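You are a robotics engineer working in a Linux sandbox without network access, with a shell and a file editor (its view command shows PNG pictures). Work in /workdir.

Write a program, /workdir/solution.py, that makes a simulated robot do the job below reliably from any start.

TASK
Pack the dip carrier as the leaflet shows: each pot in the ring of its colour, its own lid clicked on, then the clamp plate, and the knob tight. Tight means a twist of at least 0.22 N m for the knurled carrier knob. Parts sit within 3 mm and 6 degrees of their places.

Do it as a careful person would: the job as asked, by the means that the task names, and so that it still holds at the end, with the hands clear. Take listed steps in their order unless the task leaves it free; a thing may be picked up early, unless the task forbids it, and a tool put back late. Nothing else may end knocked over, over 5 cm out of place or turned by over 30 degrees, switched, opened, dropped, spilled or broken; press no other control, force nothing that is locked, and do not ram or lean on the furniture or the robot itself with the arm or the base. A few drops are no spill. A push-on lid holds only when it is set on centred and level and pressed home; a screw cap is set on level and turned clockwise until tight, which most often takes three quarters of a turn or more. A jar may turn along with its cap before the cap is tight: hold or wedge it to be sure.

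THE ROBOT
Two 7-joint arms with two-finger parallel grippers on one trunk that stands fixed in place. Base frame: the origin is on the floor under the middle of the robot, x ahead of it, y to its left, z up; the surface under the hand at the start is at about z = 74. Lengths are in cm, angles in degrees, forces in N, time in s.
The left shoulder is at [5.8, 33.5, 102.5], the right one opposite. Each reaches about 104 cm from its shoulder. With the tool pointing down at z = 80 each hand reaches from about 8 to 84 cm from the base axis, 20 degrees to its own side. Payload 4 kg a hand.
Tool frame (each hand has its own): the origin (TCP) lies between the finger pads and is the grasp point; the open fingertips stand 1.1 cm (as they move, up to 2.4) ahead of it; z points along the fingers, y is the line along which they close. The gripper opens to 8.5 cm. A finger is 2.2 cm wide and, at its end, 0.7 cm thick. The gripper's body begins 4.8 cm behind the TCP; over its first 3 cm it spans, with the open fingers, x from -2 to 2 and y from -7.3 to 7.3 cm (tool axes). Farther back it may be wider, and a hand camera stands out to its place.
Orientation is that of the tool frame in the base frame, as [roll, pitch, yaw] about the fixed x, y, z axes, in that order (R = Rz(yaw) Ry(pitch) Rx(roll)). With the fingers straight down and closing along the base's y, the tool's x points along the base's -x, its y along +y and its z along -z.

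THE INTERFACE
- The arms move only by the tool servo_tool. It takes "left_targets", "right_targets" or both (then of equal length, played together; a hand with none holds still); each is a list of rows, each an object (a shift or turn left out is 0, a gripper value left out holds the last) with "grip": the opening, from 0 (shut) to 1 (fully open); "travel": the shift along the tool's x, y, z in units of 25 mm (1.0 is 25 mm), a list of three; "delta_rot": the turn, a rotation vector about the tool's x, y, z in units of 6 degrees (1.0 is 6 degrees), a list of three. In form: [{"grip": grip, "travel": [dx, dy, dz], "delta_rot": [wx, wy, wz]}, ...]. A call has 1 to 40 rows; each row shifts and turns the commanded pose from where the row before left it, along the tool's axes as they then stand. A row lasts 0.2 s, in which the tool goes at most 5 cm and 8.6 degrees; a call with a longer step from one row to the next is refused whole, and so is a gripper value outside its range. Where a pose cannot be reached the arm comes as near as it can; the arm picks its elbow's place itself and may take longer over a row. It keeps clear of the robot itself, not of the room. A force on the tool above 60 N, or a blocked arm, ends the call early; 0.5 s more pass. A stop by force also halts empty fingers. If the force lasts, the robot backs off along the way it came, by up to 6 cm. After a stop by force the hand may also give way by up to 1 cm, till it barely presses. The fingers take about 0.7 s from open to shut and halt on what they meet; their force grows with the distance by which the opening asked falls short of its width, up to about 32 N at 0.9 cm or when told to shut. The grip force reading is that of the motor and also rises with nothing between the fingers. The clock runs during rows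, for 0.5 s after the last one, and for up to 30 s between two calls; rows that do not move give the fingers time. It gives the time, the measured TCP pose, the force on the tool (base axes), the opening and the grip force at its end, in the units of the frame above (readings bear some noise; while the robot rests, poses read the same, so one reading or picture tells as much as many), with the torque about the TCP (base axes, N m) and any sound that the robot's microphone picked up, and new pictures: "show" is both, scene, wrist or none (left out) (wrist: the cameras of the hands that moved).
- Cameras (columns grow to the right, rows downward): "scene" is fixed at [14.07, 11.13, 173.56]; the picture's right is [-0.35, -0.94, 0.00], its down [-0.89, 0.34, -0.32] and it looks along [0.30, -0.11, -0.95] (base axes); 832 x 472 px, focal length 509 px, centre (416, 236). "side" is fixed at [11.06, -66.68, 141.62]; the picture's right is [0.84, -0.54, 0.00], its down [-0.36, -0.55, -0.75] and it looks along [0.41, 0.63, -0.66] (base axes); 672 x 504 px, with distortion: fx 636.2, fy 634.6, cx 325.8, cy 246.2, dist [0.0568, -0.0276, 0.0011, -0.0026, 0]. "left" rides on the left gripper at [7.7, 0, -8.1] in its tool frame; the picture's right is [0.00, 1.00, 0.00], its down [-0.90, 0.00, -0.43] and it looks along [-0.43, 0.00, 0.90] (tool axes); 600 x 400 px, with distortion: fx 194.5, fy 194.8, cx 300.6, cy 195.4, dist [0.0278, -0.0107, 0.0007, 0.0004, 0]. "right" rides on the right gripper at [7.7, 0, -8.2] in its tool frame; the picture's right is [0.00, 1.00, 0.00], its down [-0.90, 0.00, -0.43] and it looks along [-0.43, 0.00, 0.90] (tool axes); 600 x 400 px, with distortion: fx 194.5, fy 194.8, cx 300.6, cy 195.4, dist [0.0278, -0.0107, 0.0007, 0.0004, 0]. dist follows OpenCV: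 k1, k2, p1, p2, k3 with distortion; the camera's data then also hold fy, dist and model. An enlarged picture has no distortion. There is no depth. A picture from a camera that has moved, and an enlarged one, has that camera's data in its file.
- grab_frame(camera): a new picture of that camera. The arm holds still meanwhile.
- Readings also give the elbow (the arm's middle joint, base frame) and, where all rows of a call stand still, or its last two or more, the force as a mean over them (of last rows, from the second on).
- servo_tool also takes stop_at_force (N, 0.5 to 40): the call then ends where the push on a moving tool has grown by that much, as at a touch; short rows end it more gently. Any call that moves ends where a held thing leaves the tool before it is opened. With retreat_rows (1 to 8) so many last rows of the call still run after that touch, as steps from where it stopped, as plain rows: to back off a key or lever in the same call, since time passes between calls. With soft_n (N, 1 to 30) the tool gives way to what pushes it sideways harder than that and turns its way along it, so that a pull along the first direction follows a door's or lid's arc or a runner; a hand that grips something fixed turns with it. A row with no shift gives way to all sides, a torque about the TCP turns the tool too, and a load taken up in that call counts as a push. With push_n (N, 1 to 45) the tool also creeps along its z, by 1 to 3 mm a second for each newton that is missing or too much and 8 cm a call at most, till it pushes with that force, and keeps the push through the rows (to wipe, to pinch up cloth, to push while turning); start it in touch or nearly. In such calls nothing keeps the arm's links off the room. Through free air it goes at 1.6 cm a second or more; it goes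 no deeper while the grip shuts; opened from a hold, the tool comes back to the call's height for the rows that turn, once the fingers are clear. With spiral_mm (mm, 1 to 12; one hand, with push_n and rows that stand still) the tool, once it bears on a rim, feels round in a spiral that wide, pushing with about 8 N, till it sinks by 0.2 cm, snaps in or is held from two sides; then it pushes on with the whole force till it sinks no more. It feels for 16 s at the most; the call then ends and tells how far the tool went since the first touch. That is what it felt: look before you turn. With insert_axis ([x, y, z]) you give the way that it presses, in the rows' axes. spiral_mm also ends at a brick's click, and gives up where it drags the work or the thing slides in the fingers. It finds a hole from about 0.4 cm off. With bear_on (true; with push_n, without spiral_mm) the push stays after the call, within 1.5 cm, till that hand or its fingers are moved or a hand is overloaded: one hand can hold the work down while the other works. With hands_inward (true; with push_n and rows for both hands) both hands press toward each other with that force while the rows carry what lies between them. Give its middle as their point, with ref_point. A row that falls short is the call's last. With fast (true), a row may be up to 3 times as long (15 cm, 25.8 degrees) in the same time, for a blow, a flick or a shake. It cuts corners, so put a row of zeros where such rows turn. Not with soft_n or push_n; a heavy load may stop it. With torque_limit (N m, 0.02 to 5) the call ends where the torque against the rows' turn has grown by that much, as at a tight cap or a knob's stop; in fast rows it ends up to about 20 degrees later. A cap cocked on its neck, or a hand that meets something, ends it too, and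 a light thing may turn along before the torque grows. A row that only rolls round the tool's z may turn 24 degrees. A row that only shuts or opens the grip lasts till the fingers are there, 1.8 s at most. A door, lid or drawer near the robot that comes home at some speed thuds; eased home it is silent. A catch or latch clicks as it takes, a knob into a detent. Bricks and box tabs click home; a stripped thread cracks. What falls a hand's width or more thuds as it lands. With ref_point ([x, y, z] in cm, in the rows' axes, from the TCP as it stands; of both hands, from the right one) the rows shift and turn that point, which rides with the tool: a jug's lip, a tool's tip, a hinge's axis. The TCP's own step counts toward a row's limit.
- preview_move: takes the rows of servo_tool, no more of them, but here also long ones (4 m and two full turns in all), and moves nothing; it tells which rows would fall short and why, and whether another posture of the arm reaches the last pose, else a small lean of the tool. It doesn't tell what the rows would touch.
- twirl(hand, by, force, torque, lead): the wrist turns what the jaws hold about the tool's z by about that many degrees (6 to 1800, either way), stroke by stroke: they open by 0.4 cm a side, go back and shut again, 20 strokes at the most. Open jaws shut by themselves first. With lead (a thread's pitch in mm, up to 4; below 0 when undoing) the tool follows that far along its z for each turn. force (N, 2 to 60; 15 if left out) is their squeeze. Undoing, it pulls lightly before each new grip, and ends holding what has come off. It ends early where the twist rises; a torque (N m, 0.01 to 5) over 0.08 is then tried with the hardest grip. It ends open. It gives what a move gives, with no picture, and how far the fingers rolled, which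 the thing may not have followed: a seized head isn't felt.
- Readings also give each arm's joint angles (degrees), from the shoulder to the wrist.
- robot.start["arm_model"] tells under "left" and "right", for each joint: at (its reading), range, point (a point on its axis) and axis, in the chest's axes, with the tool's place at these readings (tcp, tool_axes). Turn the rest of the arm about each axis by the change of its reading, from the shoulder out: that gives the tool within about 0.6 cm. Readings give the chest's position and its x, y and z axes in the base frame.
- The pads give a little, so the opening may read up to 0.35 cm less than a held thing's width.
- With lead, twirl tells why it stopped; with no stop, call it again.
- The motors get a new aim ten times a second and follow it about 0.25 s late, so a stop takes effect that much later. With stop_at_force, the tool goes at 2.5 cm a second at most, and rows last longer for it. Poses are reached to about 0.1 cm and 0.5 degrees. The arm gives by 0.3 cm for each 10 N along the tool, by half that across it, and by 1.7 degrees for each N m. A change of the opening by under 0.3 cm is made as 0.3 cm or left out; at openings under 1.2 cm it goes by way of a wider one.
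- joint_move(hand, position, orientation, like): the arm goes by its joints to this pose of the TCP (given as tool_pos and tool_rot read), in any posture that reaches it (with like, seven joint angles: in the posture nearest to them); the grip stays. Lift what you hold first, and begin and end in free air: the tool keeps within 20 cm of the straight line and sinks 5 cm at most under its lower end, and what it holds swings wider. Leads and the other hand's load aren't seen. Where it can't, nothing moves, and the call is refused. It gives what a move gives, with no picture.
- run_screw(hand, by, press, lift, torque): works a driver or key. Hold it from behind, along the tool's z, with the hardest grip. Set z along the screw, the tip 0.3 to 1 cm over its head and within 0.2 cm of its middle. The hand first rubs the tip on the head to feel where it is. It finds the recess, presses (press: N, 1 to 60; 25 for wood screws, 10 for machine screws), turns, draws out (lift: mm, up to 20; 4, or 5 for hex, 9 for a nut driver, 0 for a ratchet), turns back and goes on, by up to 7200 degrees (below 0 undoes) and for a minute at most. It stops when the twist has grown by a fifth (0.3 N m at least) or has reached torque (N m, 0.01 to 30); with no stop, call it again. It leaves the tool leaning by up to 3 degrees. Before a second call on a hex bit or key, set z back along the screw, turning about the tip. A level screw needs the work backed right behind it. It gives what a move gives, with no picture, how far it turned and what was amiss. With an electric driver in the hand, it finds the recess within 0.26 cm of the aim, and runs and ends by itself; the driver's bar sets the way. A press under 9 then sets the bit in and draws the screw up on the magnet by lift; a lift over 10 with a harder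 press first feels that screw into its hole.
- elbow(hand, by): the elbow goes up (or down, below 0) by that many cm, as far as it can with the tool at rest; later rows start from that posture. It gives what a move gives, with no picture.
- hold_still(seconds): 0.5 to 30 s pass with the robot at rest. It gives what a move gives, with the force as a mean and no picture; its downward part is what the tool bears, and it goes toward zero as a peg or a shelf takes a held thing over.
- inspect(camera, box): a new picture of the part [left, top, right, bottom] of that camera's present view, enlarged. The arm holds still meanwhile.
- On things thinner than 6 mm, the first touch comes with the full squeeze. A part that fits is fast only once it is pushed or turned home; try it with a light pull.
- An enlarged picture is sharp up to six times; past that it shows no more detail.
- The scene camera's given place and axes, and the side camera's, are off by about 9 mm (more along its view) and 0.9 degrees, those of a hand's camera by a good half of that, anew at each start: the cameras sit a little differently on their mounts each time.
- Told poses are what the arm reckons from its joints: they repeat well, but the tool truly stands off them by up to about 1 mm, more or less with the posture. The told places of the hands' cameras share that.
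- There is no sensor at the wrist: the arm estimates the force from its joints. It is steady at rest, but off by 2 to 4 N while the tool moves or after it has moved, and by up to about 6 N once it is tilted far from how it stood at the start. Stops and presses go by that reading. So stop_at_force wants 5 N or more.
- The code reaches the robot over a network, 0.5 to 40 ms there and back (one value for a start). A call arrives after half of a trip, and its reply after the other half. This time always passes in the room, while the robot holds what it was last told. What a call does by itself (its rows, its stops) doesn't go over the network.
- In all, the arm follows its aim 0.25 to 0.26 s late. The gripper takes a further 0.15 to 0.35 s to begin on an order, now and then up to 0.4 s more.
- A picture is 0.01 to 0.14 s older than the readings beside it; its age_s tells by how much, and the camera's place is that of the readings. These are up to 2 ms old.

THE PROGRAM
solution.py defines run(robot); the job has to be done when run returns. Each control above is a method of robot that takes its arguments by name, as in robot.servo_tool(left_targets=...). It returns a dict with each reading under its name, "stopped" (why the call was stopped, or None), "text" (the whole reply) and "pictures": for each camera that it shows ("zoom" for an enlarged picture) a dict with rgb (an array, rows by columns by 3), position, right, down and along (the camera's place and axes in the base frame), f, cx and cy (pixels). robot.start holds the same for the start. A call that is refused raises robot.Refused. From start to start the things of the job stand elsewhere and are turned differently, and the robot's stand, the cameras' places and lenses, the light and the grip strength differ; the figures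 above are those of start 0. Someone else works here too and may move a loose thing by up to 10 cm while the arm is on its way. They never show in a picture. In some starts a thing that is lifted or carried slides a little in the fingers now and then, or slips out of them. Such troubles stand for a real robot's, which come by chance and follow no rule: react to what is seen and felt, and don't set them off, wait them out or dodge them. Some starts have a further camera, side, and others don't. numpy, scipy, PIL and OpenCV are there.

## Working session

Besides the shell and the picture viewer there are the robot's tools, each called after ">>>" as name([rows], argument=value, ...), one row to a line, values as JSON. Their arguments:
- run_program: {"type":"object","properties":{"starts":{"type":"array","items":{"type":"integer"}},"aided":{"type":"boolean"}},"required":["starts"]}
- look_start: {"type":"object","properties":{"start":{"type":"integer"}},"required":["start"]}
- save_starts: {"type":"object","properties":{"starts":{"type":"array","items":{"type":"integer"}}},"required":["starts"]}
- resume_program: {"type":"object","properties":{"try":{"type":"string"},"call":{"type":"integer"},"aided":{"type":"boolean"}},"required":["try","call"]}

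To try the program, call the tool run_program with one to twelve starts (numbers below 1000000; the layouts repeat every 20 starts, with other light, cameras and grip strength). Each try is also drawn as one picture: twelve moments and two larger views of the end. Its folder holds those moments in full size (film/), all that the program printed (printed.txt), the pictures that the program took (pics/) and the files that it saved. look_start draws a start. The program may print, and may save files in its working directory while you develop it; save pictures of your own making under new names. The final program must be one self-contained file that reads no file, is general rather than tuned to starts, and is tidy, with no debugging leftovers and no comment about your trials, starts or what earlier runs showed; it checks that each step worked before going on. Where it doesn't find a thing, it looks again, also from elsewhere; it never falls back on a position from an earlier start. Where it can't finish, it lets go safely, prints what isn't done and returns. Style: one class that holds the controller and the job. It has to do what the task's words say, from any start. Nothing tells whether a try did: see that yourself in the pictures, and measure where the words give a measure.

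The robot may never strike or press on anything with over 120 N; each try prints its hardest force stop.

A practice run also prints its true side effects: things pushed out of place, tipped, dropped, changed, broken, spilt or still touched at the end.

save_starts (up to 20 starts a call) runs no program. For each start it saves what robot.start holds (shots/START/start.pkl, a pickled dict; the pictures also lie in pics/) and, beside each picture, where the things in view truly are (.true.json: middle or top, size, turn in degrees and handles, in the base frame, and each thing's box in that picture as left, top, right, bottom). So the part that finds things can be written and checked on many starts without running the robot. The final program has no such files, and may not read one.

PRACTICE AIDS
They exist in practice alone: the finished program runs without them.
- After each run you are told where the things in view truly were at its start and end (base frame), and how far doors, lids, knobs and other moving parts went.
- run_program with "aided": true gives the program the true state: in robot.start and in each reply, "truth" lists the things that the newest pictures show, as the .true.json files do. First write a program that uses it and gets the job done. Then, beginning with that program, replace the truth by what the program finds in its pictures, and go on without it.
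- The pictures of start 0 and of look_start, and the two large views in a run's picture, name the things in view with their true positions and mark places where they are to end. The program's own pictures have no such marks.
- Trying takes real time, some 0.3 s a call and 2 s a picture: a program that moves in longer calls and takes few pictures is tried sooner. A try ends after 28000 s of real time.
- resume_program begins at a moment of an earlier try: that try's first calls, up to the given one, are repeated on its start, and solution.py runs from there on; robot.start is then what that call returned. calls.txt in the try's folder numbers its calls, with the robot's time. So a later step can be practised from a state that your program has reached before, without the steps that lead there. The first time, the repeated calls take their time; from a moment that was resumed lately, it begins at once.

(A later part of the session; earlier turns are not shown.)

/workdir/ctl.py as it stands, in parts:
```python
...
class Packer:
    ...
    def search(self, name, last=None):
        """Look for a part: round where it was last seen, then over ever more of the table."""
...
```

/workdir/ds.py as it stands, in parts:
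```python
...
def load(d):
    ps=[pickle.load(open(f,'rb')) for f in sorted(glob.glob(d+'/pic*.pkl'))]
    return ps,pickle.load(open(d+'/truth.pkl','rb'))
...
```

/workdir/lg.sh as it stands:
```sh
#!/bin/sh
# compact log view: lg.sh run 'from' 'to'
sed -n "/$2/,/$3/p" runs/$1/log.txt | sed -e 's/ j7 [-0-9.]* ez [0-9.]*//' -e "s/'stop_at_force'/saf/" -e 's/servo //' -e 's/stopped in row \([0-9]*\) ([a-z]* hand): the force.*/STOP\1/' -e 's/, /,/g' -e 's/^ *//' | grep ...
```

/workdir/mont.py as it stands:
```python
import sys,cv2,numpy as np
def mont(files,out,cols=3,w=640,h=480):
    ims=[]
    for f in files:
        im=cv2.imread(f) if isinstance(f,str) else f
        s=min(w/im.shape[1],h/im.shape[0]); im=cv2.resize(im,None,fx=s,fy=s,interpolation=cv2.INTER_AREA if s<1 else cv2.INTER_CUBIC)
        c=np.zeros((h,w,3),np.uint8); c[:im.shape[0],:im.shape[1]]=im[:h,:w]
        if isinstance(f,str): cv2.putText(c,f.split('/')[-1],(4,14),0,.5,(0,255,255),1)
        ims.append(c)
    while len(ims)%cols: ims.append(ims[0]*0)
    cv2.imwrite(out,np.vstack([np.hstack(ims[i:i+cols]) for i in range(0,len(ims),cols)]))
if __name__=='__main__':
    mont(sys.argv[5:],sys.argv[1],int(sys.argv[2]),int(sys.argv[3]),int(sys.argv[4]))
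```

```bash
cd /workdir && ls runs/015_start4 | grep -v pkl; for s in 1 2 4 5; do echo == $s; grep -n "heard\|!!" runs/015_start$s/log.txt | sed -e 's/ j7.*{/ {/' | cut -c1-190; done; ./lg.sh 015_start4 'tighten' 'zzz' | tail -22
```

```text
calls.txt
film
film.png
log.txt
pics
printed.txt
solution.py
== 1
284:    #188 servo r n10 {'push_n': 30}  t 299.3 [50.62, 7.51, 82.18] [179.7, 0.3, 172.5] F [-5.2, -7.4, 30.2] Mz -0.13 w 0.0 {'heard': 'snap'}
323:    #215 servo l n10 {'push_n': 30}  t 339.9 [58.1, 4.86, 82.23] [-179.8, 0.2, -143.7] F [-9.2, 5.3, 30.4] Mz 0.04 w 0.0 {'heard': 'snap'}
361:    #241 servo l n10 {'push_n': 30}  t 379.7 [57.96, -3.18, 82.24] [-179.8, -0.3, -45.1] F [-8.4, 7.1, 29.3] Mz 0.0 w 0.0 {'heard': 'snap'}
401:    #269 servo r n10 {'push_n': 30}  t 421.2 [50.29, -5.42, 82.22] [-179.8, 0.3, -177.9] F [-3.2, -5.3, 28.6] Mz 0.11 w 0.0 {'heard': 'snap'}
440:    #297 servo l n10 {'push_n': 30}  t 464.2 [45.68, 1.21, 82.22] [180.0, 0.3, -179.1] F [-4.6, 4.4, 30.7] Mz 0.15 w 0.0 {'heard': 'snap'}
626:    #449 servo r n4   t 757.4 [52.41, 1.09, 84.8] [-179.9, 0.0, -45.2] F [2.8, 2.6, -0.3] Mz 0.35 w 3.4 {'heard': 'pop'}
627:    #450 servo r n1  g0.52 t 758.9 [52.41, 1.08, 84.8] [180.0, 0.1, -45.2] F [0.8, -0.5, 0.1] Mz 0.04 w 4.39 {'heard': 'snap'}
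== 2
288:    #189 servo r n10 {'push_n': 30}  t 290.1 [49.75, 7.97, 82.14] [179.7, 0.0, 168.1] F [-5.0, -7.5, 30.1] Mz 0.05 w 0.0 {'heard': 'snap'}
327:    #216 servo l n10 {'push_n': 30}  t 331.4 [57.29, 5.28, 82.24] [-179.6, 0.4, -148.7] F [-4.4, 5.6, 28.9] Mz 0.01 w 0.0 {'heard': 'snap'}
364:    #242 servo l n10 {'push_n': 30}  t 369.9 [57.17, -2.78, 82.23] [-179.6, -0.1, -105.4] F [-5.7, 7.2, 30.1] Mz -0.01 w 0.0 {'heard': 'snap'}
404:    #270 servo r n10 {'push_n': 30}  t 411.2 [49.39, -4.99, 82.13] [-179.9, 0.3, -176.8] F [-4.4, -3.6, 29.1] Mz -0.14 w 0.0 {'heard': 'snap'}
443:    #297 servo l n10 {'push_n': 30}  t 452.5 [44.94, 1.53, 82.22] [179.9, 0.4, 175.2] F [-3.1, 7.2, 29.7] Mz -0.09 w 0.0 {'heard': 'snap'}
662:    #480 servo r n4   t 763.1 [51.63, 1.37, 84.7] [180.0, -0.1, 135.8] F [2.6, 4.2, 0.4] Mz 0.37 w 3.35 {'heard': 'pop'}
664:    #482 servo r n1  g0.56 t 764.9 [51.67, 1.28, 84.71] [179.9, 0.0, 135.3] F [0.3, 0.2, 0.6] Mz 0.03 w 4.81 {'heard': 'snap'}
== 4
271:    #183 servo r n10 {'push_n': 30}  t 305.2 [46.45, 6.92, 82.23] [179.4, 0.3, 100.0] F [-7.0, -9.5, 29.6] Mz 0.14 w 0.0 {'heard': 'snap'}
311:    #211 servo l n10 {'push_n': 30}  t 347.2 [54.03, 4.03, 82.26] [-179.7, 0.4, -146.3] F [-6.4, 3.4, 29.7] Mz 0.01 w 0.0 {'heard': 'snap'}
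349:    #237 servo l n10 {'push_n': 30}  t 386.4 [53.9, -4.03, 82.25] [-179.7, -0.2, -102.6] F [-6.5, 7.1, 29.4] Mz 0.05 w 0.0 {'heard': 'snap'}
388:    #264 servo r n10 {'push_n': 30}  t 427.2 [46.04, -6.03, 82.23] [179.8, 0.4, -175.8] F [-5.6, -6.7, 30.7] Mz 0.07 w 0.0 {'heard': 'snap'}
427:    #291 servo l n10 {'push_n': 30}  t 469.2 [41.65, 0.42, 82.27] [179.9, 0.3, 177.4] F [-3.2, 7.8, 31.1] Mz 0.04 w 0.0 {'heard': 'snap'}
589:    #420 servo r n4   t 716.2 [48.35, 0.39, 84.89] [-179.8, 0.2, -78.8] F [1.3, 0.0, -0.1] Mz 0.15 w 3.36 {'heard': 'pop'}
590:    #421 servo r n1  g0.52 t 717.3 [48.35, 0.39, 84.89] [-179.8, 0.2, -79.3] F [-0.1, -0.2, 0.2] Mz -0.13 w 4.44 {'heard': 'snap'}
== 5
264:    #174 servo r n10 {'push_n': 30}  t 275.6 [43.36, 7.52, 82.23] [180.0, 0.3, 172.4] F [-3.5, -7.1, 30.3] Mz 0.2 w 0.0 {'heard': 'snap'}
303:    #201 servo l n10 {'push_n': 30}  t 315.6 [50.99, 5.01, 82.24] [-179.8, 0.2, -146.7] F [-8.0, 4.9, 29.7] Mz 0.03 w 0.0 {'heard': 'snap'}
340:    #227 servo l n10 {'push_n': 30}  t 355.5 [51.23, -2.98, 82.26] [-179.6, 0.0, -98.6] F [-5.8, 5.5, 29.5] Mz 0.01 w 0.0 {'heard': 'snap'}
379:    #254 servo r n10 {'push_n': 30}  t 395.4 [43.69, -5.47, 82.22] [-179.9, 0.3, -173.8] F [-4.1, -4.3, 30.4] Mz 0.13 w 0.0 {'heard': 'snap'}
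418:    #281 servo l n10 {'push_n': 30}  t 436.0 [38.87, 0.85, 82.24] [179.9, 0.5, -179.7] F [-5.0, 5.6, 29.5] Mz 0.07 w 0.0 {'heard': 'snap'}
#411 r n4   t 704.2 [48.41,0.35,84.89] [179.9,-0.1,28.6] F [2.6,-0.7,-1.6] Mz 0.06 w 3.36   
#412 r n4   t 705.5 [48.41,0.34,84.89] [179.8,-0.3,16.5] F [2.2,-1.9,-1.5] Mz 0.07 w 3.36   
#413 r n4   t 706.9 [48.42,0.32,84.88] [-180.0,-0.1,4.5] F [3.1,-2.1,-2.0] Mz 0.15 w 3.36   
#414 r n4   t 708.2 [48.41,0.31,84.88] [-179.9,-0.2,-7.3] F [1.6,-2.9,-1.1] Mz 0.06 w 3.36   
#415 r n4   t 709.5 [48.4,0.31,84.88] [-179.9,-0.4,-18.9] F [0.4,-2.0,-0.7] Mz 0.23 w 3.36   
#416 r n4   t 710.9 [48.39,0.3,84.88] [-179.9,-0.2,-31.1] F [0.9,-3.8,-1.2] Mz 0.28 w 3.36   
#417 r n4   t 712.2 [48.3,0.38,84.89] [-179.7,0.1,-43.1] F [-1.2,-3.0,-0.6] Mz 0.14 w 3.4   
#418 r n4   t 713.5 [48.31,0.4,84.89] [-179.8,0.2,-55.3] F [-2.8,-0.6,-0.5] Mz 0.11 w 3.36   
#419 r n4   t 714.8 [48.35,0.37,84.89] [-179.8,0.2,-67.0] F [-0.2,-0.6,0.8] Mz 0.06 w 3.36   
#420 r n4   t 716.2 [48.35,0.39,84.89] [-179.8,0.2,-78.8] F [1.3,0.0,-0.1] Mz 0.15 w 3.36   {'heard': 'pop'}
#421 r n1  g0.52 t 717.3 [48.35,0.39,84.89] [-179.8,0.2,-79.3] F [-0.1,-0.2,0.2] Mz -0.13 w 4.44   {'heard': 'snap'}
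#422 r n1  g0.52 t 718.0 [48.35,0.39,84.89] [-179.8,0.2,-79.3] F [-0.2,-0.1,0.2] Mz -0.13 w 4.44   
fit  knob [48.28  0.29 84.08] t0.0 s0.96 d [-0.06 -0.05 -0.35] pics [81]
#424 r n33   t 725.2 [48.3,0.34,84.92] [-179.9,-0.1,148.3] F [-0.7,0.5,-2.4] Mz -0.09 w 4.44 [-0.04  0.    0.18]  
#425 r n1  g0.00 t 727.0 [48.32,0.35,84.93] [-179.9,0.0,148.3] F [0.5,2.1,-2.1] Mz -0.25 w 3.4 [-0.02  0.01  0.19]  
#426 r n4   t 728.4 [48.33,0.37,84.92] [-179.9,-0.1,136.5] F [0.4,0.8,-2.1] Mz 0.03 w 3.31 [-0.01  0.03  0.18]  
#427 r n1  g0.52 t 729.5 [48.32,0.37,84.92] [-179.9,-0.1,136.6] F [0.2,0.7,-2.2] Mz 0.0 w 4.44   
#428 r n1  g0.56 t 730.7 [48.32,0.37,84.92] [-179.9,-0.1,136.6] F [0.2,0.8,-2.1] Mz 0.0 w 4.8   
> check ('knob',None) (after call 428)
#429 r n6   t 732.5 [48.35,0.36,92.1] [-179.9,-0.1,136.5] F [0.3,-1.2,-1.1] Mz -0.1 w 4.84 [ 0.02 -0.01 -0.03]  
fit  knob [48.3   0.33 84.07] t0.2 s0.93 d [-0.04 -0.01 -0.05] pics [82]
#431 r n14   t 735.9 [37.83,-41.92,100.12] [179.9,0.0,105.0] F [-1.7,-1.2,-1.0] Mz 0.03 w 4.84 [-0.17  0.08  0.09]  
```

View /workdir/runs/015_start2/film.png

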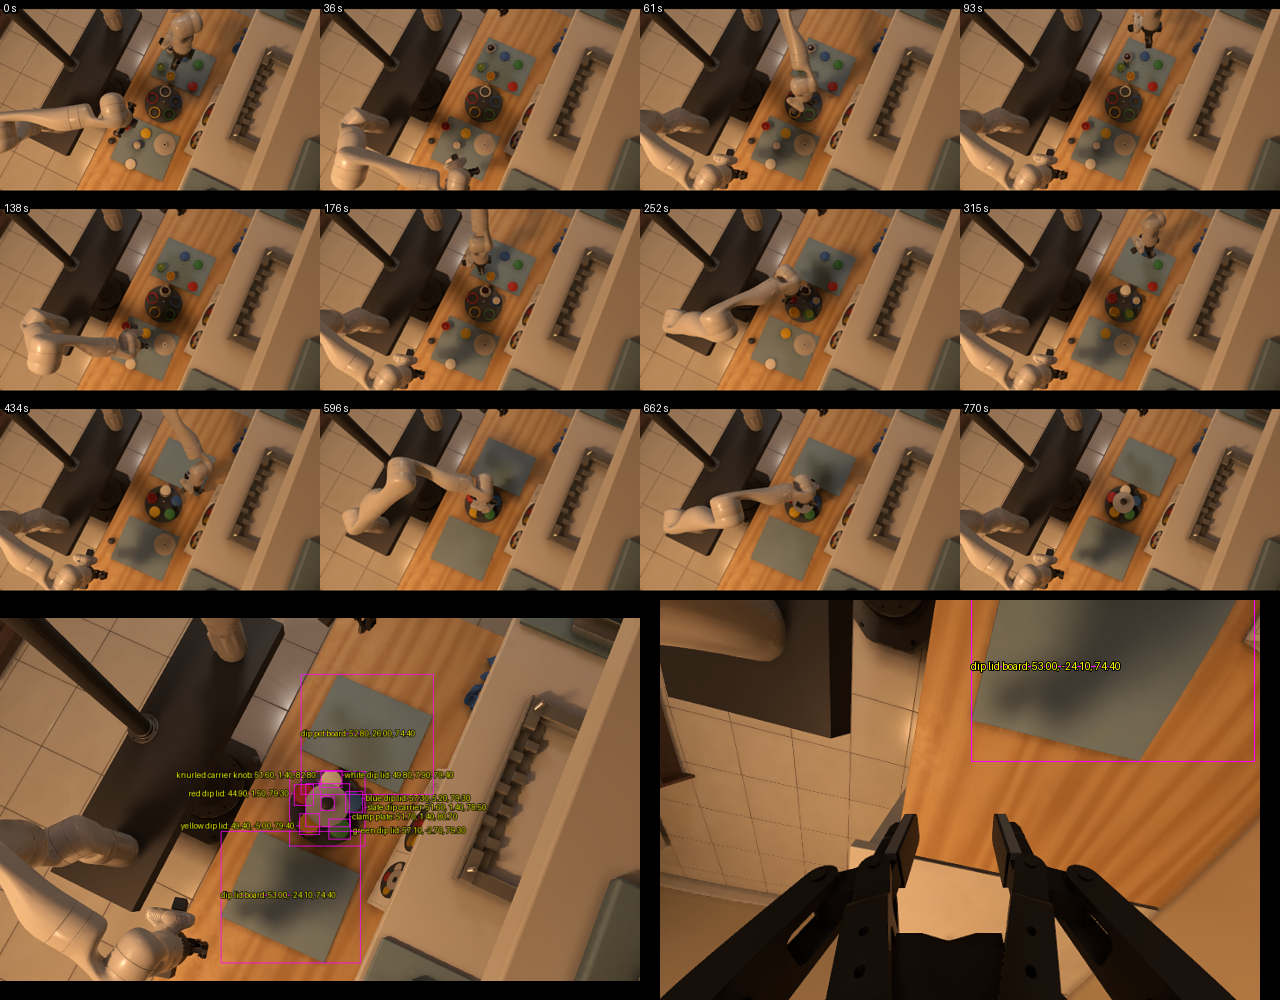

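```bash
cd /workdir && ./lg.sh 015_start3 'find_carrier' 'zzz' | grep -v '^fit' | tail -32 | cut -c1-150; echo; grep -n "cal \|!!\|^> search" runs/015_start4/log.txt | cut -c1-150; ./lg.sh 015_start6 "pack ('pot','red\|pack ('pot', 'red" 'recover' | grep -v '^spot' | head -24 | cut -c1-150
```

```text
#15 r n9   t 22.6 [48.82,0.82,88.62] [-179.9,-0.3,-166.0] F [0.2,-0.7,0.2] Mz 0.11 w 8.53 [-0.05 -0.12  0.02]  
#17 r n8   t 24.8 [44.81,2.03,95.66] [179.9,0.1,149.1] F [-0.7,-0.8,-0.3] Mz 0.04 w 8.53 [-0.03 -0.07  0.06]  
#19 r n9   t 27.2 [47.94,-1.51,89.15] [-179.8,0.1,104.2] F [-0.6,-0.2,0.4] Mz 0.06 w 8.53 [ 0.03 -0.14  0.05]  
#21 r n13   t 30.4 [46.1,-0.28,88.64] [-179.8,0.2,29.2] F [-0.1,-0.4,1.5] Mz 0.0 w 8.53 [-0.01 -0.11  0.04]  
cal [-0.22  0.27 -0.14  0.17 -0.61 -0.23] [47.14  0.05 75.6 ]
#23 r n1  g0.00 t 32.6 [46.11,-0.28,88.68] [-179.8,0.1,29.2] F [0.0,-0.2,1.4] Mz 0.01 w 0.0 [ 0.   -0.11  0.08]  
#24 r n12   t 35.5 [47.15,-0.04,87.35] [-179.7,0.1,104.0] F [-1.3,-0.5,1.2] Mz -0.03 w 0.0 [ 0.01 -0.09  0.03]  
#25 r n21 {saf: 6}  t 38.8 [47.14,-0.07,85.31] [-179.6,0.1,104.0] F [-0.9,-1.8,2.6] Mz 0.13 w 0.0 [ 0.   -0.12  1.99] STOP14
#26 r n5 {'push_n': 6}  t 40.4 [47.15,-0.05,85.31] [-179.7,0.1,104.0] F [-1.5,-2.4,5.9] Mz 0.12 w 0.0   
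#27 r n4   t 41.7 [47.08,-0.05,88.71] [-179.8,0.0,104.0] F [-1.6,0.0,0.2] Mz 0.03 w 0.0 [-0.09 -0.01 -0.18]  
#28 r n1  g1.00 t 43.4 [47.08,-0.05,88.72] [-179.8,0.0,104.0] F [-1.6,0.0,0.1] Mz 0.0 w 8.53 [-0.09 -0.01 -0.17]  
cal [-0.22  0.27 -0.12  0.17 -0.62 -0.24] [47.14  0.05 75.59]
> survey right (after call 28)
#29 r n1  g1.00 t 44.3 [47.08,-0.05,88.72] [-179.8,0.0,104.0] F [-1.6,0.0,0.3] Mz 0.04 w 8.53 [-0.09 -0.01 -0.17]  
#30 r n11   t 47.1 [54.52,-20.56,96.74] [-179.9,0.3,166.2] F [0.8,-0.5,0.3] Mz 0.04 w 8.53 [-0.05 -0.01 -0.25]  
#32 r n6   t 48.9 [40.39,-20.92,96.99] [179.9,-0.1,157.9] F [0.6,-0.7,0.8] Mz 0.06 w 8.53 [-0.06 -0.02  0.  ]  
#34 r n6   t 50.6 [40.25,-35.28,96.96] [179.7,-0.1,149.1] F [-0.8,1.9,1.9] Mz 0.09 w 8.53 [-0.04 -0.05 -0.03]  
#36 r n6   t 52.4 [53.85,-35.74,96.94] [179.9,-0.3,134.5] F [-0.9,0.6,1.6] Mz 0.03 w 8.53 [-0.04 -0.   -0.05]  
spot  lid [ 40.06 -16.93  75.84] t1.5 s0.80
spot  pot [ 28.87 -13.13  78.08] t14.1 s0.71
spot  knob [ 53.17 -27.34  77.28] t2.1 s0.69
spot  plate [ 51.59 -18.41  76.44] t1.5 s0.66
spot  pot [ 32.96 -34.99  78.75] t3.7 s0.54
#38 r n7   t 60.7 [37.98,-42.04,99.93] [180.0,-0.3,105.4] F [2.6,-0.2,0.3] Mz 0.08 w 8.53 [-0.02 -0.04 -0.06]  
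> find_carrier (after call 38)
#39 l n1  g1.00 t 61.4 [37.97,41.94,100.01] [-179.9,0.1,-105.5] F [-1.1,-0.5,-2.5] Mz -0.1 w 8.53 [-0.03 -0.06  0.01]  
#40 l n13   t 64.3 [48.11,4.29,99.6] [-179.8,0.0,-171.4] F [-1.9,1.2,-0.3] Mz 0.02 w 8.53 [-1.39  4.25  0.01]  
#41 l n4   t 65.1 [48.3,4.25,99.67] [-179.9,0.1,-171.4] F [-1.3,0.1,0.1] Mz -0.01 w 8.53 [-1.2   4.21  0.08]  
#42 l n4   t 65.8 [48.36,4.23,99.67] [-179.7,0.5,-171.4] F [-1.6,-0.5,-1.3] Mz 0.01 w 8.53 [-1.14  4.19  0.08]  
#43 l n4   t 66.5 [48.54,4.18,99.79] [-179.7,0.5,-171.4] F [-1.0,0.3,-0.5] Mz -0.02 w 8.53 [-0.96  4.14  0.2 ]  
!! find_carrier: the arm can't reach its place
#44 l n12   t 69.5 [38.05,42.04,99.74] [-179.8,-0.2,-105.2] F [-0.5,-2.8,-0.7] Mz 0.18 w 8.53 [ 0.05  0.04 -0.25]  

26:      cal [-0.02 -0.16  0.27 -0.29  0.36 -0.41] [48.35  0.31 75.6 ]
33:      cal [-0.02 -0.16  0.26 -0.29  0.36 -0.4 ] [48.35  0.31 75.61]
64:      cal [-0.01 -0.16  0.08 -0.15  0.19 -0.8 ] [48.38  0.24 75.61]
71:      cal [-0.01 -0.15  0.06 -0.15  0.19 -0.81] [48.38  0.24 75.63]
> pack ('pot','red') (after call 131)
#132 l n3   t 202.4 [44.02,-10.05,89.02] [179.8,0.0,-148.9] F [0.1,-1.0,-1.1] Mz 0.07 w 6.09 [ 0.12 -0.05  0.08]  
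#133 l n16   t 206.1 [38.12,41.99,100.21] [-179.8,-0.1,-105.3] F [1.7,-1.1,-0.5] Mz 0.06 w 6.09 [ 0.12 -0.01  0.27]  
#134 r n16   t 209.8 [29.95,-19.95,88.85] [-179.7,0.2,3.1] F [0.6,-0.6,-0.2] Mz 0.14 w 6.09 [-0.05  0.05 -0.09]  
#135 r n1  g0.72 t 210.5 [29.95,-19.95,88.85] [-179.7,0.2,3.2] F [0.6,-0.6,-0.2] Mz 0.13 w 6.09 [-0.05  0.05 -0.09]  
fit red pot [ 31.   -19.9   78.37] t16.9 s0.83 d [0.01 0.04 0.03] pics [35]
#137 r n5   t 212.1 [29.1,-19.89,85.52] [179.4,-14.1,3.2] F [-0.7,0.1,0.8] Mz -0.04 w 6.09 [0.14 0.01 0.46]  
#138 r n3   t 212.8 [29.1,-19.9,85.53] [179.3,-14.6,3.2] F [-1.3,0.1,0.5] Mz -0.02 w 6.09 [0.14 0.   0.47]  
#139 r n3   t 213.5 [29.09,-19.89,85.51] [179.2,-15.1,3.2] F [-0.8,0.2,0.2] Mz 0.02 w 6.09 [0.13 0.01 0.45]  
#140 r n9 {saf: 10}  t 215.5 [29.88,-19.7,83.32] [178.9,-14.6,3.3] F [-1.1,-0.4,1.8] Mz -0.04 w 6.09 [-0.21  0.2   1.95]  
> search ('pot','red') (after call 140)
> survey right (after call 140)
#141 r n1  g1.00 t 216.8 [29.88,-19.7,83.32] [178.8,-14.6,3.3] F [-1.1,-0.4,1.7] Mz -0.04 w 8.5 [-0.21  0.2   1.95]  
#142 r n5   t 218.4 [28.3,-19.67,88.96] [178.9,-14.6,3.3] F [0.7,0.4,-0.5] Mz -0.15 w 8.5 [-0.11 -0.01  0.02]  
#143 r n27   t 224.3 [38.44,-20.26,96.97] [179.7,0.2,174.1] F [-0.5,0.3,-1.3] Mz 0.1 w 8.5 [-0.04 -0.06  0.03]  
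#145 r n5   t 225.8 [29.43,-15.22,96.97] [179.9,0.3,176.3] F [0.9,-0.4,-0.6] Mz 0.1 w 8.5 [-0.06 -0.11  0.03]  
#147 r n5   t 227.4 [29.41,-25.34,96.92] [179.8,0.2,172.0] F [1.0,1.9,0.0] Mz 0.11 w 8.5 [-0.06 -0.05 -0.02]  
#149 r n26   t 237.8 [29.94,-19.92,89.0] [180.0,-0.3,-1.7] F [0.6,-0.4,-0.7] Mz 0.09 w 8.5 [-0.1  -0.01  0.06]  
#150 r n1  g0.72 t 239.1 [29.94,-19.91,89.0] [180.0,-0.3,-1.7] F [0.6,-0.4,-0.7] Mz 0.09 w 6.12 [-0.1   0.    0.06]  
fit red pot [ 31.01 -19.92  78.37] t17.0 s0.83 d [-0.02  0.02 -0.17] pics [39]
#152 r n5   t 240.7 [29.05,-19.93,85.58] [-179.3,-15.3,-1.9] F [0.4,1.1,-0.3] Mz -0.15 w 6.12 [ 0.08 -0.02  0.52]  
#153 r n3   t 241.4 [29.06,-19.87,85.57] [-179.3,-15.3,-1.8] F [-0.1,1.1,-0.7] Mz -0.09 w 6.12 [0.09 0.04 0.51]  
#154 r n3   t 242.2 [29.03,-19.87,85.46] [-179.2,-15.7,-1.8] F [-0.7,1.0,-0.1] Mz -0.05 w 6.12 [0.06 0.04 0.4 ]  
#155 r n9 {saf: 10}  t 243.6 [29.55,-19.73,84.22] [-179.5,-15.2,-1.6] F [-0.1,0.1,0.4] Mz -0.04 w 6.12 [-0.55  0.19  2.86]  
```

```bash
cd /workdir && sed -n 38,44p runs/015_start3/calls.txt | cut -c1-300; grep -n "#3[89] \|#4[0-4] " runs/015_start3/log.txt | cut -c1-220; grep -n "#13[4-9] \|#140 " runs/015_start6/log.txt | cut -c1-220; python3 -c "
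import pickle
s=pickle.load(open('shots/3/start.pkl','rb'))
for h in ('left','right'):
    print(h, s[h+'_joint angles'], s[h+'_tool_pos'], s[h+'_elbow'])
    m=s['arm_model'][h]
    print(type(m), m if not isinstance(m,dict) else {k:v for k,v in m.items()})
print(s['chest position'], s['chest axes'])
"
```

```text
38 60.7 s servo_tool
39 61.4 s servo_tool
40 64.3 s servo_tool
41 65.1 s servo_tool
42 65.8 s servo_tool
43 66.5 s servo_tool
44 69.5 s servo_tool
49:    #38 servo r n7   t 60.7 [37.98, -42.04, 99.93] [180.0, -0.3, 105.4] F [2.6, -0.2, 0.3] Mz 0.08 w 8.53 j7 117.8 ez 144.2 [-0.02 -0.04 -0.06]  
51:    #39 servo l n1  g1.00 t 61.4 [37.97, 41.94, 100.01] [-179.9, 0.1, -105.5] F [-1.1, -0.5, -2.5] Mz -0.1 w 8.53 j7 80.9 ez 138.0 [-0.03 -0.06  0.01]  
52:    #40 servo l n13   t 64.3 [48.11, 4.29, 99.6] [-179.8, 0.0, -171.4] F [-1.9, 1.2, -0.3] Mz 0.02 w 8.53 j7 96.8 ez 127.08 [-1.39  4.25  0.01]  
53:    #41 servo l n4   t 65.1 [48.3, 4.25, 99.67] [-179.9, 0.1, -171.4] F [-1.3, 0.1, 0.1] Mz -0.01 w 8.53 j7 97.1 ez 126.99 [-1.2   4.21  0.08]  
54:    #42 servo l n4   t 65.8 [48.36, 4.23, 99.67] [-179.7, 0.5, -171.4] F [-1.6, -0.5, -1.3] Mz 0.01 w 8.53 j7 96.9 ez 127.1 [-1.14  4.19  0.08]  
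55:    #43 servo l n4   t 66.5 [48.54, 4.18, 99.79] [-179.7, 0.5, -171.4] F [-1.0, 0.3, -0.5] Mz -0.02 w 8.53 j7 97.3 ez 127.1 [-0.96  4.14  0.2 ]  
57:    #44 servo l n12   t 69.5 [38.05, 42.04, 99.74] [-179.8, -0.2, -105.2] F [-0.5, -2.8, -0.7] Mz 0.18 w 8.53 j7 65.8 ez 131.42 [ 0.05  0.04 -0.25]  
202:    #134 servo r n16   t 209.8 [29.95, -19.95, 88.85] [-179.7, 0.2, 3.1] F [0.6, -0.6, -0.2] Mz 0.14 w 6.09 j7 -30.9 ez 143.78 [-0.05  0.05 -0.09]  
203:    #135 servo r n1  g0.72 t 210.5 [29.95, -19.95, 88.85] [-179.7, 0.2, 3.2] F [0.6, -0.6, -0.2] Mz 0.13 w 6.09 j7 -30.9 ez 143.78 [-0.05  0.05 -0.09]  
206:    #137 servo r n5   t 212.1 [29.1, -19.89, 85.52] [179.4, -14.1, 3.2] F [-0.7, 0.1, 0.8] Mz -0.04 w 6.09 j7 -75.7 ez 143.9 [0.14 0.01 0.46]  
207:    #138 servo r n3   t 212.8 [29.1, -19.9, 85.53] [179.3, -14.6, 3.2] F [-1.3, 0.1, 0.5] Mz -0.02 w 6.09 j7 -83.9 ez 143.8 [0.14 0.   0.47]  
208:    #139 servo r n3   t 213.5 [29.09, -19.89, 85.51] [179.2, -15.1, 3.2] F [-0.8, 0.2, 0.2] Mz 0.02 w 6.09 j7 -91.2 ez 143.59 [0.13 0.01 0.45]  
209:    #140 servo r n9 {'stop_at_force': 10}  t 215.5 [29.88, -19.7, 83.32] [178.9, -14.6, 3.3] F [-1.1, -0.4, 1.8] Mz -0.04 w 6.09 j7 -125.4 ez 130.7 [-0.21  0.2   1.95]  
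left [140.5, -45.0, 83.6, 86.4, 45.1, 97.0, 127.5] [47.9, 25.76, 106.05] [29.31, 50.8, 132.7]
<class 'dict'> {'at': [140.49, -44.98, 83.56, 86.45, 45.09, 96.98, 127.47], 'range': [[-175.0, 175.0], [-126.0, 126.0], [-175.0, 175.0], [2.0, 145.0], [-175.0, 175.0], [-117.0, 117.0], [-175.0, 175.0]], 'point': [[6.0, 33.0, -12.84], [6.34, 32.59, 0.0], [18.22, 41.55, 14.88], [29.3, 50.78, 30.21], [41.49, 34.14, 33.22], [47.87, 25.78, 34.52], [47.88, 25.76, 17.78]], 'axis': [[0.0, 0.0, -1.0], [0.6362, -0.7716, 0.0], [0.5454, 0.4497, 0.7073], [0.6137, 0.3606, -0.7024], [0.6036, -0.7877, 0.123], [0.7937, 0.6083, 0.0006], [0.0014, -0.0008, -1.0]], 'slides': [False, False, False, False, False, False, False], 'tcp': [47.9, 25.75, 3.57], 'tool_axes': [[-1.0, 0.0, -0.0014], [0.0, 1.0, -0.0008], [0.0014, -0.0008, -1.0]]}
right [-12.9, 16.0, -46.8, 85.2, 11.7, 83.8, 146.0] [42.27, -18.09, 108.86] [16.71, -36.2, 143.11]
<class 'dict'> {'at': [-12.91, 15.99, -46.84, 85.18, 11.65, 83.77, 145.96], 'range': [[-175.0, 175.0], [-126.0, 126.0], [-175.0, 175.0], [2.0, 145.0], [-175.0, 175.0], [-117.0, 117.0], [-175.0, 175.0]], 'point': [[6.0, -33.0, -12.84], [5.88, -33.52, 0.0], [11.39, -35.44, 20.22], [16.7, -36.21, 40.58], [33.52, -24.08, 38.47], [42.24, -18.16, 37.34], [42.25, -18.13, 20.6]], 'axis': [[0.0, 0.0, 1.0], [0.2234, 0.9747, 0.0], [-0.2685, 0.0615, -0.9613], [-0.5308, 0.8234, 0.201], [-0.8236, -0.557, 0.107], [-0.5602, 0.8283, 0.0001], [-0.0012, -0.0009, 1.0]], 'slides': [False, False, False, False, False, False, False], 'tcp': [42.27, -18.12, 6.39], 'tool_axes': [[-1.0, -0.0006, -0.0012], [-0.0006, 1.0, 0.0009], [0.0012, 0.0009, -1.0]]}
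[-0.0, -0.0, 102.52] [[1.0, 0.0004, 0.0], [-0.0004, 1.0, 0.0], [0.0, 0.0, 1.0]]
```

View /workdir/runs/015_start3/film.png

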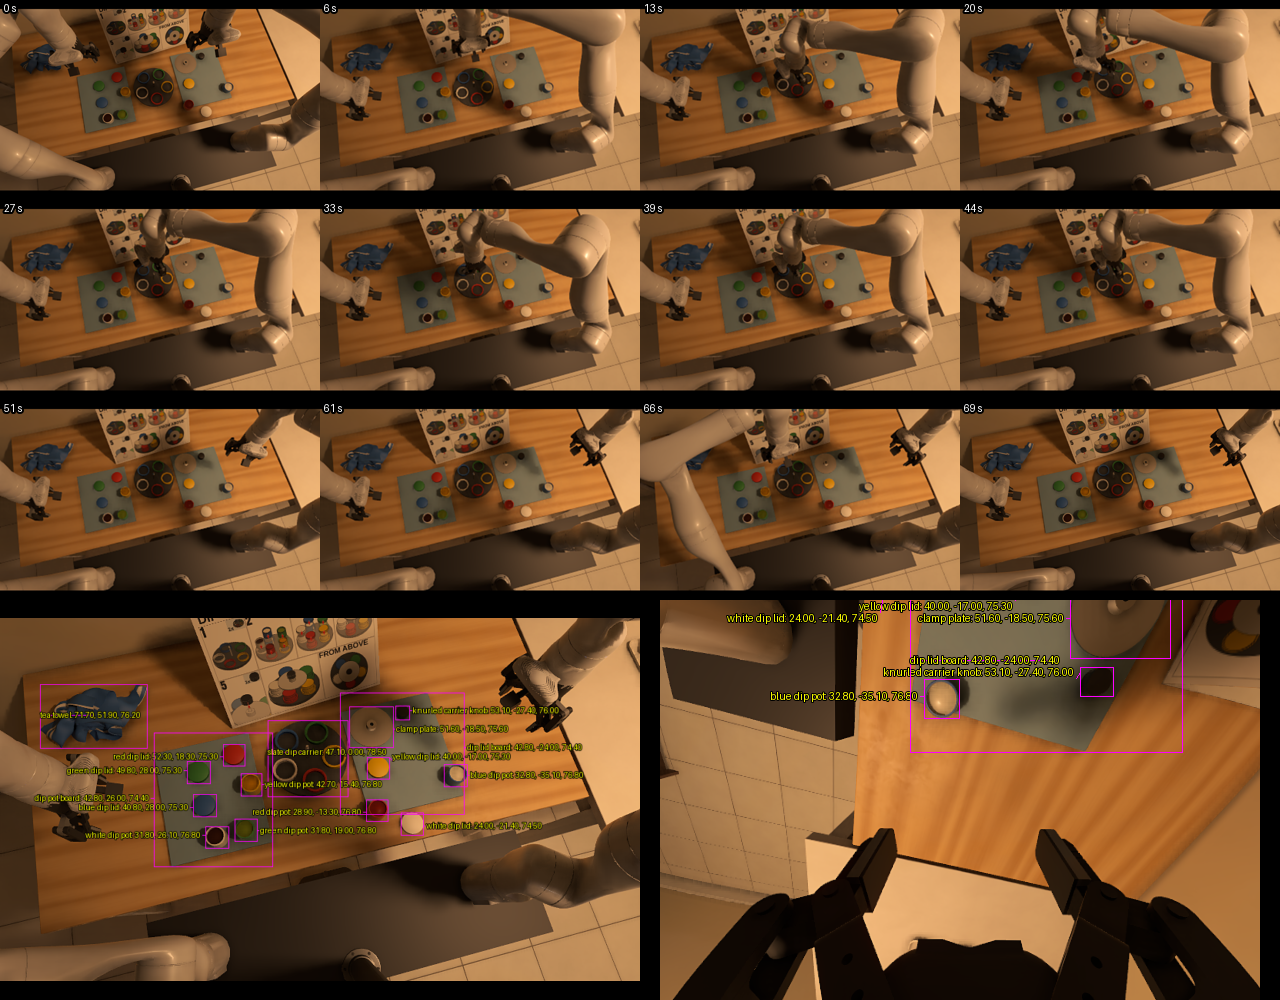

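```bash
cd /workdir && python3 -c "
import pickle,json,glob,numpy as np
for i in range(20):
    s=pickle.load(open(f'shots/{i}/start.pkl','rb'))
    print(i,*[(np.round(s[h+'_joint angles']).astype(int).tolist(), np.round(s[h+'_tool_pos']).astype(int).tolist()) for h in ('left','right')], s['chest position'])
" | sed 's/, /,/g'; head -c 600 all.txt; sed -n 1,30p ds.py
```

```text
0 ([-22,26,-49,92,21,71,150],[48,25,99]) ([-10,18,-47,86,14,81,143],[43,-17,107]) [-0.01,0.01,102.47]
1 ([-9,32,-47,79,23,79,142],[51,18,102]) ([-8,32,-47,75,23,83,142],[52,-17,104]) [-0.01,-0.0,102.46]
2 ([-16,35,-62,77,31,85,137],[51,19,104]) ([-9,18,-45,86,13,81,143],[43,-17,107]) [-0.03,-0.02,102.49]
3 ([140,-45,84,86,45,97,128],[48,26,106]) ([-13,16,-47,85,12,84,146],[42,-18,109]) [-0.0,-0.0,102.52]
4 ([-1,8,-22,91,3,81,159],[41,22,109]) ([-20,19,-57,88,16,82,142],[42,-18,107]) [0.01,-0.01,102.46]
5 ([7,16,-25,79,7,87,148],[43,15,110]) ([-2,20,-40,85,13,79,142],[44,-14,106]) [0.01,0.01,102.46]
6 ([-9,27,-39,84,17,75,149],[50,21,101]) ([-25,32,-65,81,29,85,141],[49,-23,105]) [0.0,-0.03,102.47]
7 ([2,15,-28,86,7,81,149],[43,17,107]) ([-5,30,-41,78,20,79,144],[52,-17,102]) [0.0,0.01,102.46]
8 ([-20,28,-50,88,22,75,147],[49,23,101]) ([13,21,-27,77,9,84,141],[45,-10,108]) [0.01,0.0,102.48]
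9 ([0,32,-37,74,19,80,143],[52,14,102]) ([-25,31,-59,89,27,76,143],[49,-24,101]) [-0.0,0.0,102.48]
10 ([-9,27,-39,83,17,76,149],[50,20,102]) ([-19,31,-55,85,26,77,142],[50,-21,101]) [-0.01,0.0,102.49]
11 ([-24,20,-65,82,18,89,140],[42,19,111]) ([12,23,-29,81,11,78,139],[45,-9,104]) [-0.02,0.01,102.49]
12 ([10,35,-30,68,17,81,141],[54,9,102]) ([-42,40,-85,93,40,84,134],[46,-29,102]) [-0.03,-0.02,102.48]
13 ([-20,24,-47,84,18,79,152],[49,24,104]) ([-11,16,-46,82,12,86,145],[43,-17,110]) [-0.01,-0.01,102.48]
14 ([-9,26,-38,83,16,76,150],[50,21,102]) ([-10,17,-46,81,12,87,144],[43,-17,110]) [0.0,0.0,102.49]
15 ([-4,11,-29,88,6,82,154],[41,20,109]) ([-26,18,-64,86,16,86,142],[42,-20,110]) [-0.01,-0.0,102.48]
16 ([-2,15,-33,89,8,78,148],[43,17,106]) ([-33,34,-74,84,32,86,139],[48,-25,105]) [-0.02,0.0,102.5]
17 ([-8,16,-43,81,11,87,145],[43,17,110]) ([-36,14,-66,88,13,87,149],[40,-23,111]) [-0.01,0.0,102.48]
18 ([-10,19,-48,86,14,82,142],[43,16,107]) ([-35,30,-72,83,28,87,144],[47,-27,107]) [0.01,0.0,102.5]
19 ([8,18,-29,76,8,88,145],[44,13,111]) ([-51,34,-89,88,34,91,143],[44,-32,108]) [-0.02,0.01,102.49]
== start 0 [48.23, 25.08, 99.36] [179.9, 0.2, 180.0] [42.88, -16.55, 106.75] [180.0, 0.0, 180.0] [-0.01, 0.01, 102.47] ['scene', 'right', 'left', 'side'] [ 14.07  11.13 173.56]
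    slate dip carrier [43.4, 0.9, 78.5] [20.6, 20.6, 8.9] 1.0 [74.0, 82.9] {}
    red dip pot [33.2, -17.3, 76.8] [4.7, 4.7, 4.0] 67.0 [74.8, 78.8] {}
    yellow dip pot [45.4, 21.1, 76.8] [4.7, 4.7, 4.0] 92.0 [74.8, 78.8] {}
    green dip pot [38.3, 18.6, 76.8] [4.7, 4.7, 4.0] 64.0 [74.8, 78.8] {}
    blue dip pot [44.6, -33.4, 76.8] [4.7, 4.7, 4.0] -136.0 [74.8, 78.8] {}
    white dip pot [36.1, 29.8, 76.8] [4.7, 4.7,import pickle,glob,numpy as np,cv2,re,time
from mont import mont
def load(d):
    ps=[pickle.load(open(f,'rb')) for f in sorted(glob.glob(d+'/pic*.pkl'))]
    return ps,pickle.load(open(d+'/truth.pkl','rb'))
def draw(V,view,bodies,gain=1.4,k=2,others=()):
    im=cv2.resize(np.clip(view.rgb[...,::-1]*gain,0,255).astype(np.uint8),None,fx=k,fy=k,interpolation=cv2.INTER_CUBIC)
    for b in bodies:
        s=V.scan_edges(b,view,.15,others)
        if not s: continue
        o,w=V.nearest_edges(s,.05)
        for u,ww in zip(s.pixels,w): cv2.circle(im,tuple(np.round(((u+.5)*k-.5)*8).astype(int)),12,(255,255,0) if ww>.4 else (255,0,255),-1,cv2.LINE_AA,3)
        cv2.putText(im,f'{b.colour or ""} {b.kind} {b.score:.2f} t{V.tilt_of(b):.0f}',tuple((V.project(view,b.pos)*k-[60,0]).astype(int)),0,.7,(255,255,255),2)
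    return im
```

```bash
cd /workdir && python3 - <<'EOF'
import re,numpy as np
st=None;rows=[]
for l in open('all.txt'):
    if l.startswith('=='): st=int(l.split()[2]); continue
    m=re.match(r'\s+(.*?) \[(.*?)\] \[(.*?)\] (\S+) \[(.*?)\]',l)
    if not m: continue
    n=m[1]
    if not re.search('pot$|lid$|plate|knob',n): continue
    p=np.array(eval(m[2])); zr=eval(m[5]); h={'pot':4,'lid':1.1,'ate':1.7,'nob':2.5}[n[-3:]]
    tilted=zr[1]-zr[0]>h+.25
    s=np.sign(p[1]); w=np.r_[p[:2],zr[1]+.7+31]
    d=np.linalg.norm(w-[5.8,33.5*s,102.5]); d2=np.linalg.norm(w-[5.8,-33.5*s,102.5])
    if d<30 or tilted: print(st,n,p,zr,'TILT' if tilted else '','%.1f %.1f'%(d,d2))
EOF
grep -h "board" all.txt | awk '{print $2,$4,$5}' | tr -d '[,' | sort | awk '{printf "%s(%s,%s) ",$1,$2,$3}'; grep -m2 board all.txt
```

```text
0 knurled carrier knob [ 33.6 -31.5  76. ] (74.8, 77.3)  28.6 71.0
1 red dip pot [ 37.  -14.6  76.6] (73.6, 79.7) TILT 37.5 58.0
3 blue dip pot [ 32.8 -35.1  76.8] (74.8, 78.8)  28.2 74.2
3 white dip pot [31.8 26.1 76.8] (74.8, 78.8)  28.2 65.5
3 white dip lid [ 24.  -21.4  74.5] (74.0, 75.1)  22.3 58.0
5 red dip pot [ 28.8 -16.4  76.8] (74.8, 78.8)  29.8 55.5
5 green dip pot [32.1 22.7 76.8] (74.8, 78.8)  29.5 62.6
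5 white dip pot [30.8 32.  76.8] (74.8, 78.8)  26.3 70.6
6 red dip pot [ 31.7 -20.   76.5] (73.8, 79.3) TILT 30.4 60.0
7 blue dip pot [ 58.  -37.6  76.6] (73.8, 79.3) TILT 53.0 88.6
8 red dip pot [27.2 -9.3 76.6] (73.7, 79.5) TILT 33.5 48.6
8 green dip pot [32.4 23.5 76.8] (74.8, 78.8)  29.5 63.4
8 blue dip pot [ 24.  -26.6  76. ] (74.0, 78.0)  20.8 63.2
8 white dip pot [32.3 32.5 76.8] (74.8, 78.8)  27.7 71.6
9 red dip pot [ 28.1 -21.9  76.8] (74.8, 78.8)  26.4 60.3
9 white dip pot [31.7 26.3 76.8] (74.8, 78.8)  28.0 65.7
9 white dip lid [ 25.9 -31.4  75. ] (73.9, 76.2) TILT 20.9 68.2
9 knurled carrier knob [ 42.1 -42.6  75.5] (73.3, 77.8) TILT 38.1 84.6
12 red dip pot [ 29.6 -21.6  76.8] (74.8, 78.8)  27.8 60.6
12 knurled carrier knob [ 28.1 -38.6  76. ] (74.8, 77.3)  23.8 75.7
13 red dip pot [ 28.5 -17.   76.8] (74.8, 78.8)  29.2 55.9
13 blue dip pot [ 53.6 -37.5  76.6] (73.7, 79.5) TILT 48.7 86.0
13 white dip pot [31.  30.8 76.8] (74.8, 78.8)  26.6 69.5
13 white dip lid [ 30.1 -35.5  75.3] (74.8, 75.9)  24.9 73.3
14 red dip pot [ 69.  -24.3  76.5] (73.8, 79.3) TILT 64.4 86.1
14 knurled carrier knob [ 64.  -32.7  75.5] (73.2, 77.8) TILT 58.6 88.4
15 blue dip pot [ 31.7 -30.5  76.8] (74.8, 78.8)  27.3 69.5
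15 white dip pot [31.5 31.1 76.8] (74.8, 78.8)  27.0 70.0
16 red dip pot [ 31.8 -22.   76.8] (74.8, 78.8)  29.5 61.8
16 white dip pot [31.8 23.  76.8] (74.8, 78.8)  29.2 62.7
17 red dip pot [ 31.7 -23.4  76.5] (73.7, 79.3) TILT 29.1 63.1
17 white dip lid [ 52.2 -42.6  75.3] (74.0, 76.6) TILT 47.6 89.3
18 blue dip pot [ 29.5 -30.   76. ] (74.0, 78.0)  25.0 68.2
lid(42.7,-29.0) lid(42.8,-24.0) lid(42.8,-24.0) lid(42.8,-29.0) lid(42.8,-29.0) lid(43.1,-19.1) lid(43.1,-23.8) lid(43.3,-24.3) lid(47.8,-24.0) lid(47.8,-29.0) lid(47.8,-29.0) lid(47.8,-29.7) lid(49.5,-34.4) lid(52.8,-19.0) lid(52.8,-24.0) lid(52.8,-24.0) lid(52.8,-24.0) lid(52.9,-19.9) lid(53.0,-24.1) lid(53.5,-23.7) pot(42.6,26.8) pot(42.7,21.5) pot(42.8,21.0) pot(42.8,21.0) pot(42.8,26.0) pot(42.8,26.0) pot(42.8,26.0) pot(43.3,30.5) pot(47.1,21.2) pot(47.2,28.2) pot(47.3,20.7) pot(47.3,22.6) pot(52.1,25.9) pot(52.2,30.8) pot(52.6,16.8) pot(52.8,26.0) pot(52.8,26.0) pot(52.8,26.0) pot(52.8,26.0) pot(52.8,31.0)     dip pot board [47.2, 28.2, 74.4] [25.0, 30.0, 0.8] -88.0 [74.0, 74.8] {}
    dip lid board [47.8, -24.0, 74.4] [25.0, 30.0, 0.8] -90.0 [74.0, 74.8] {}
```

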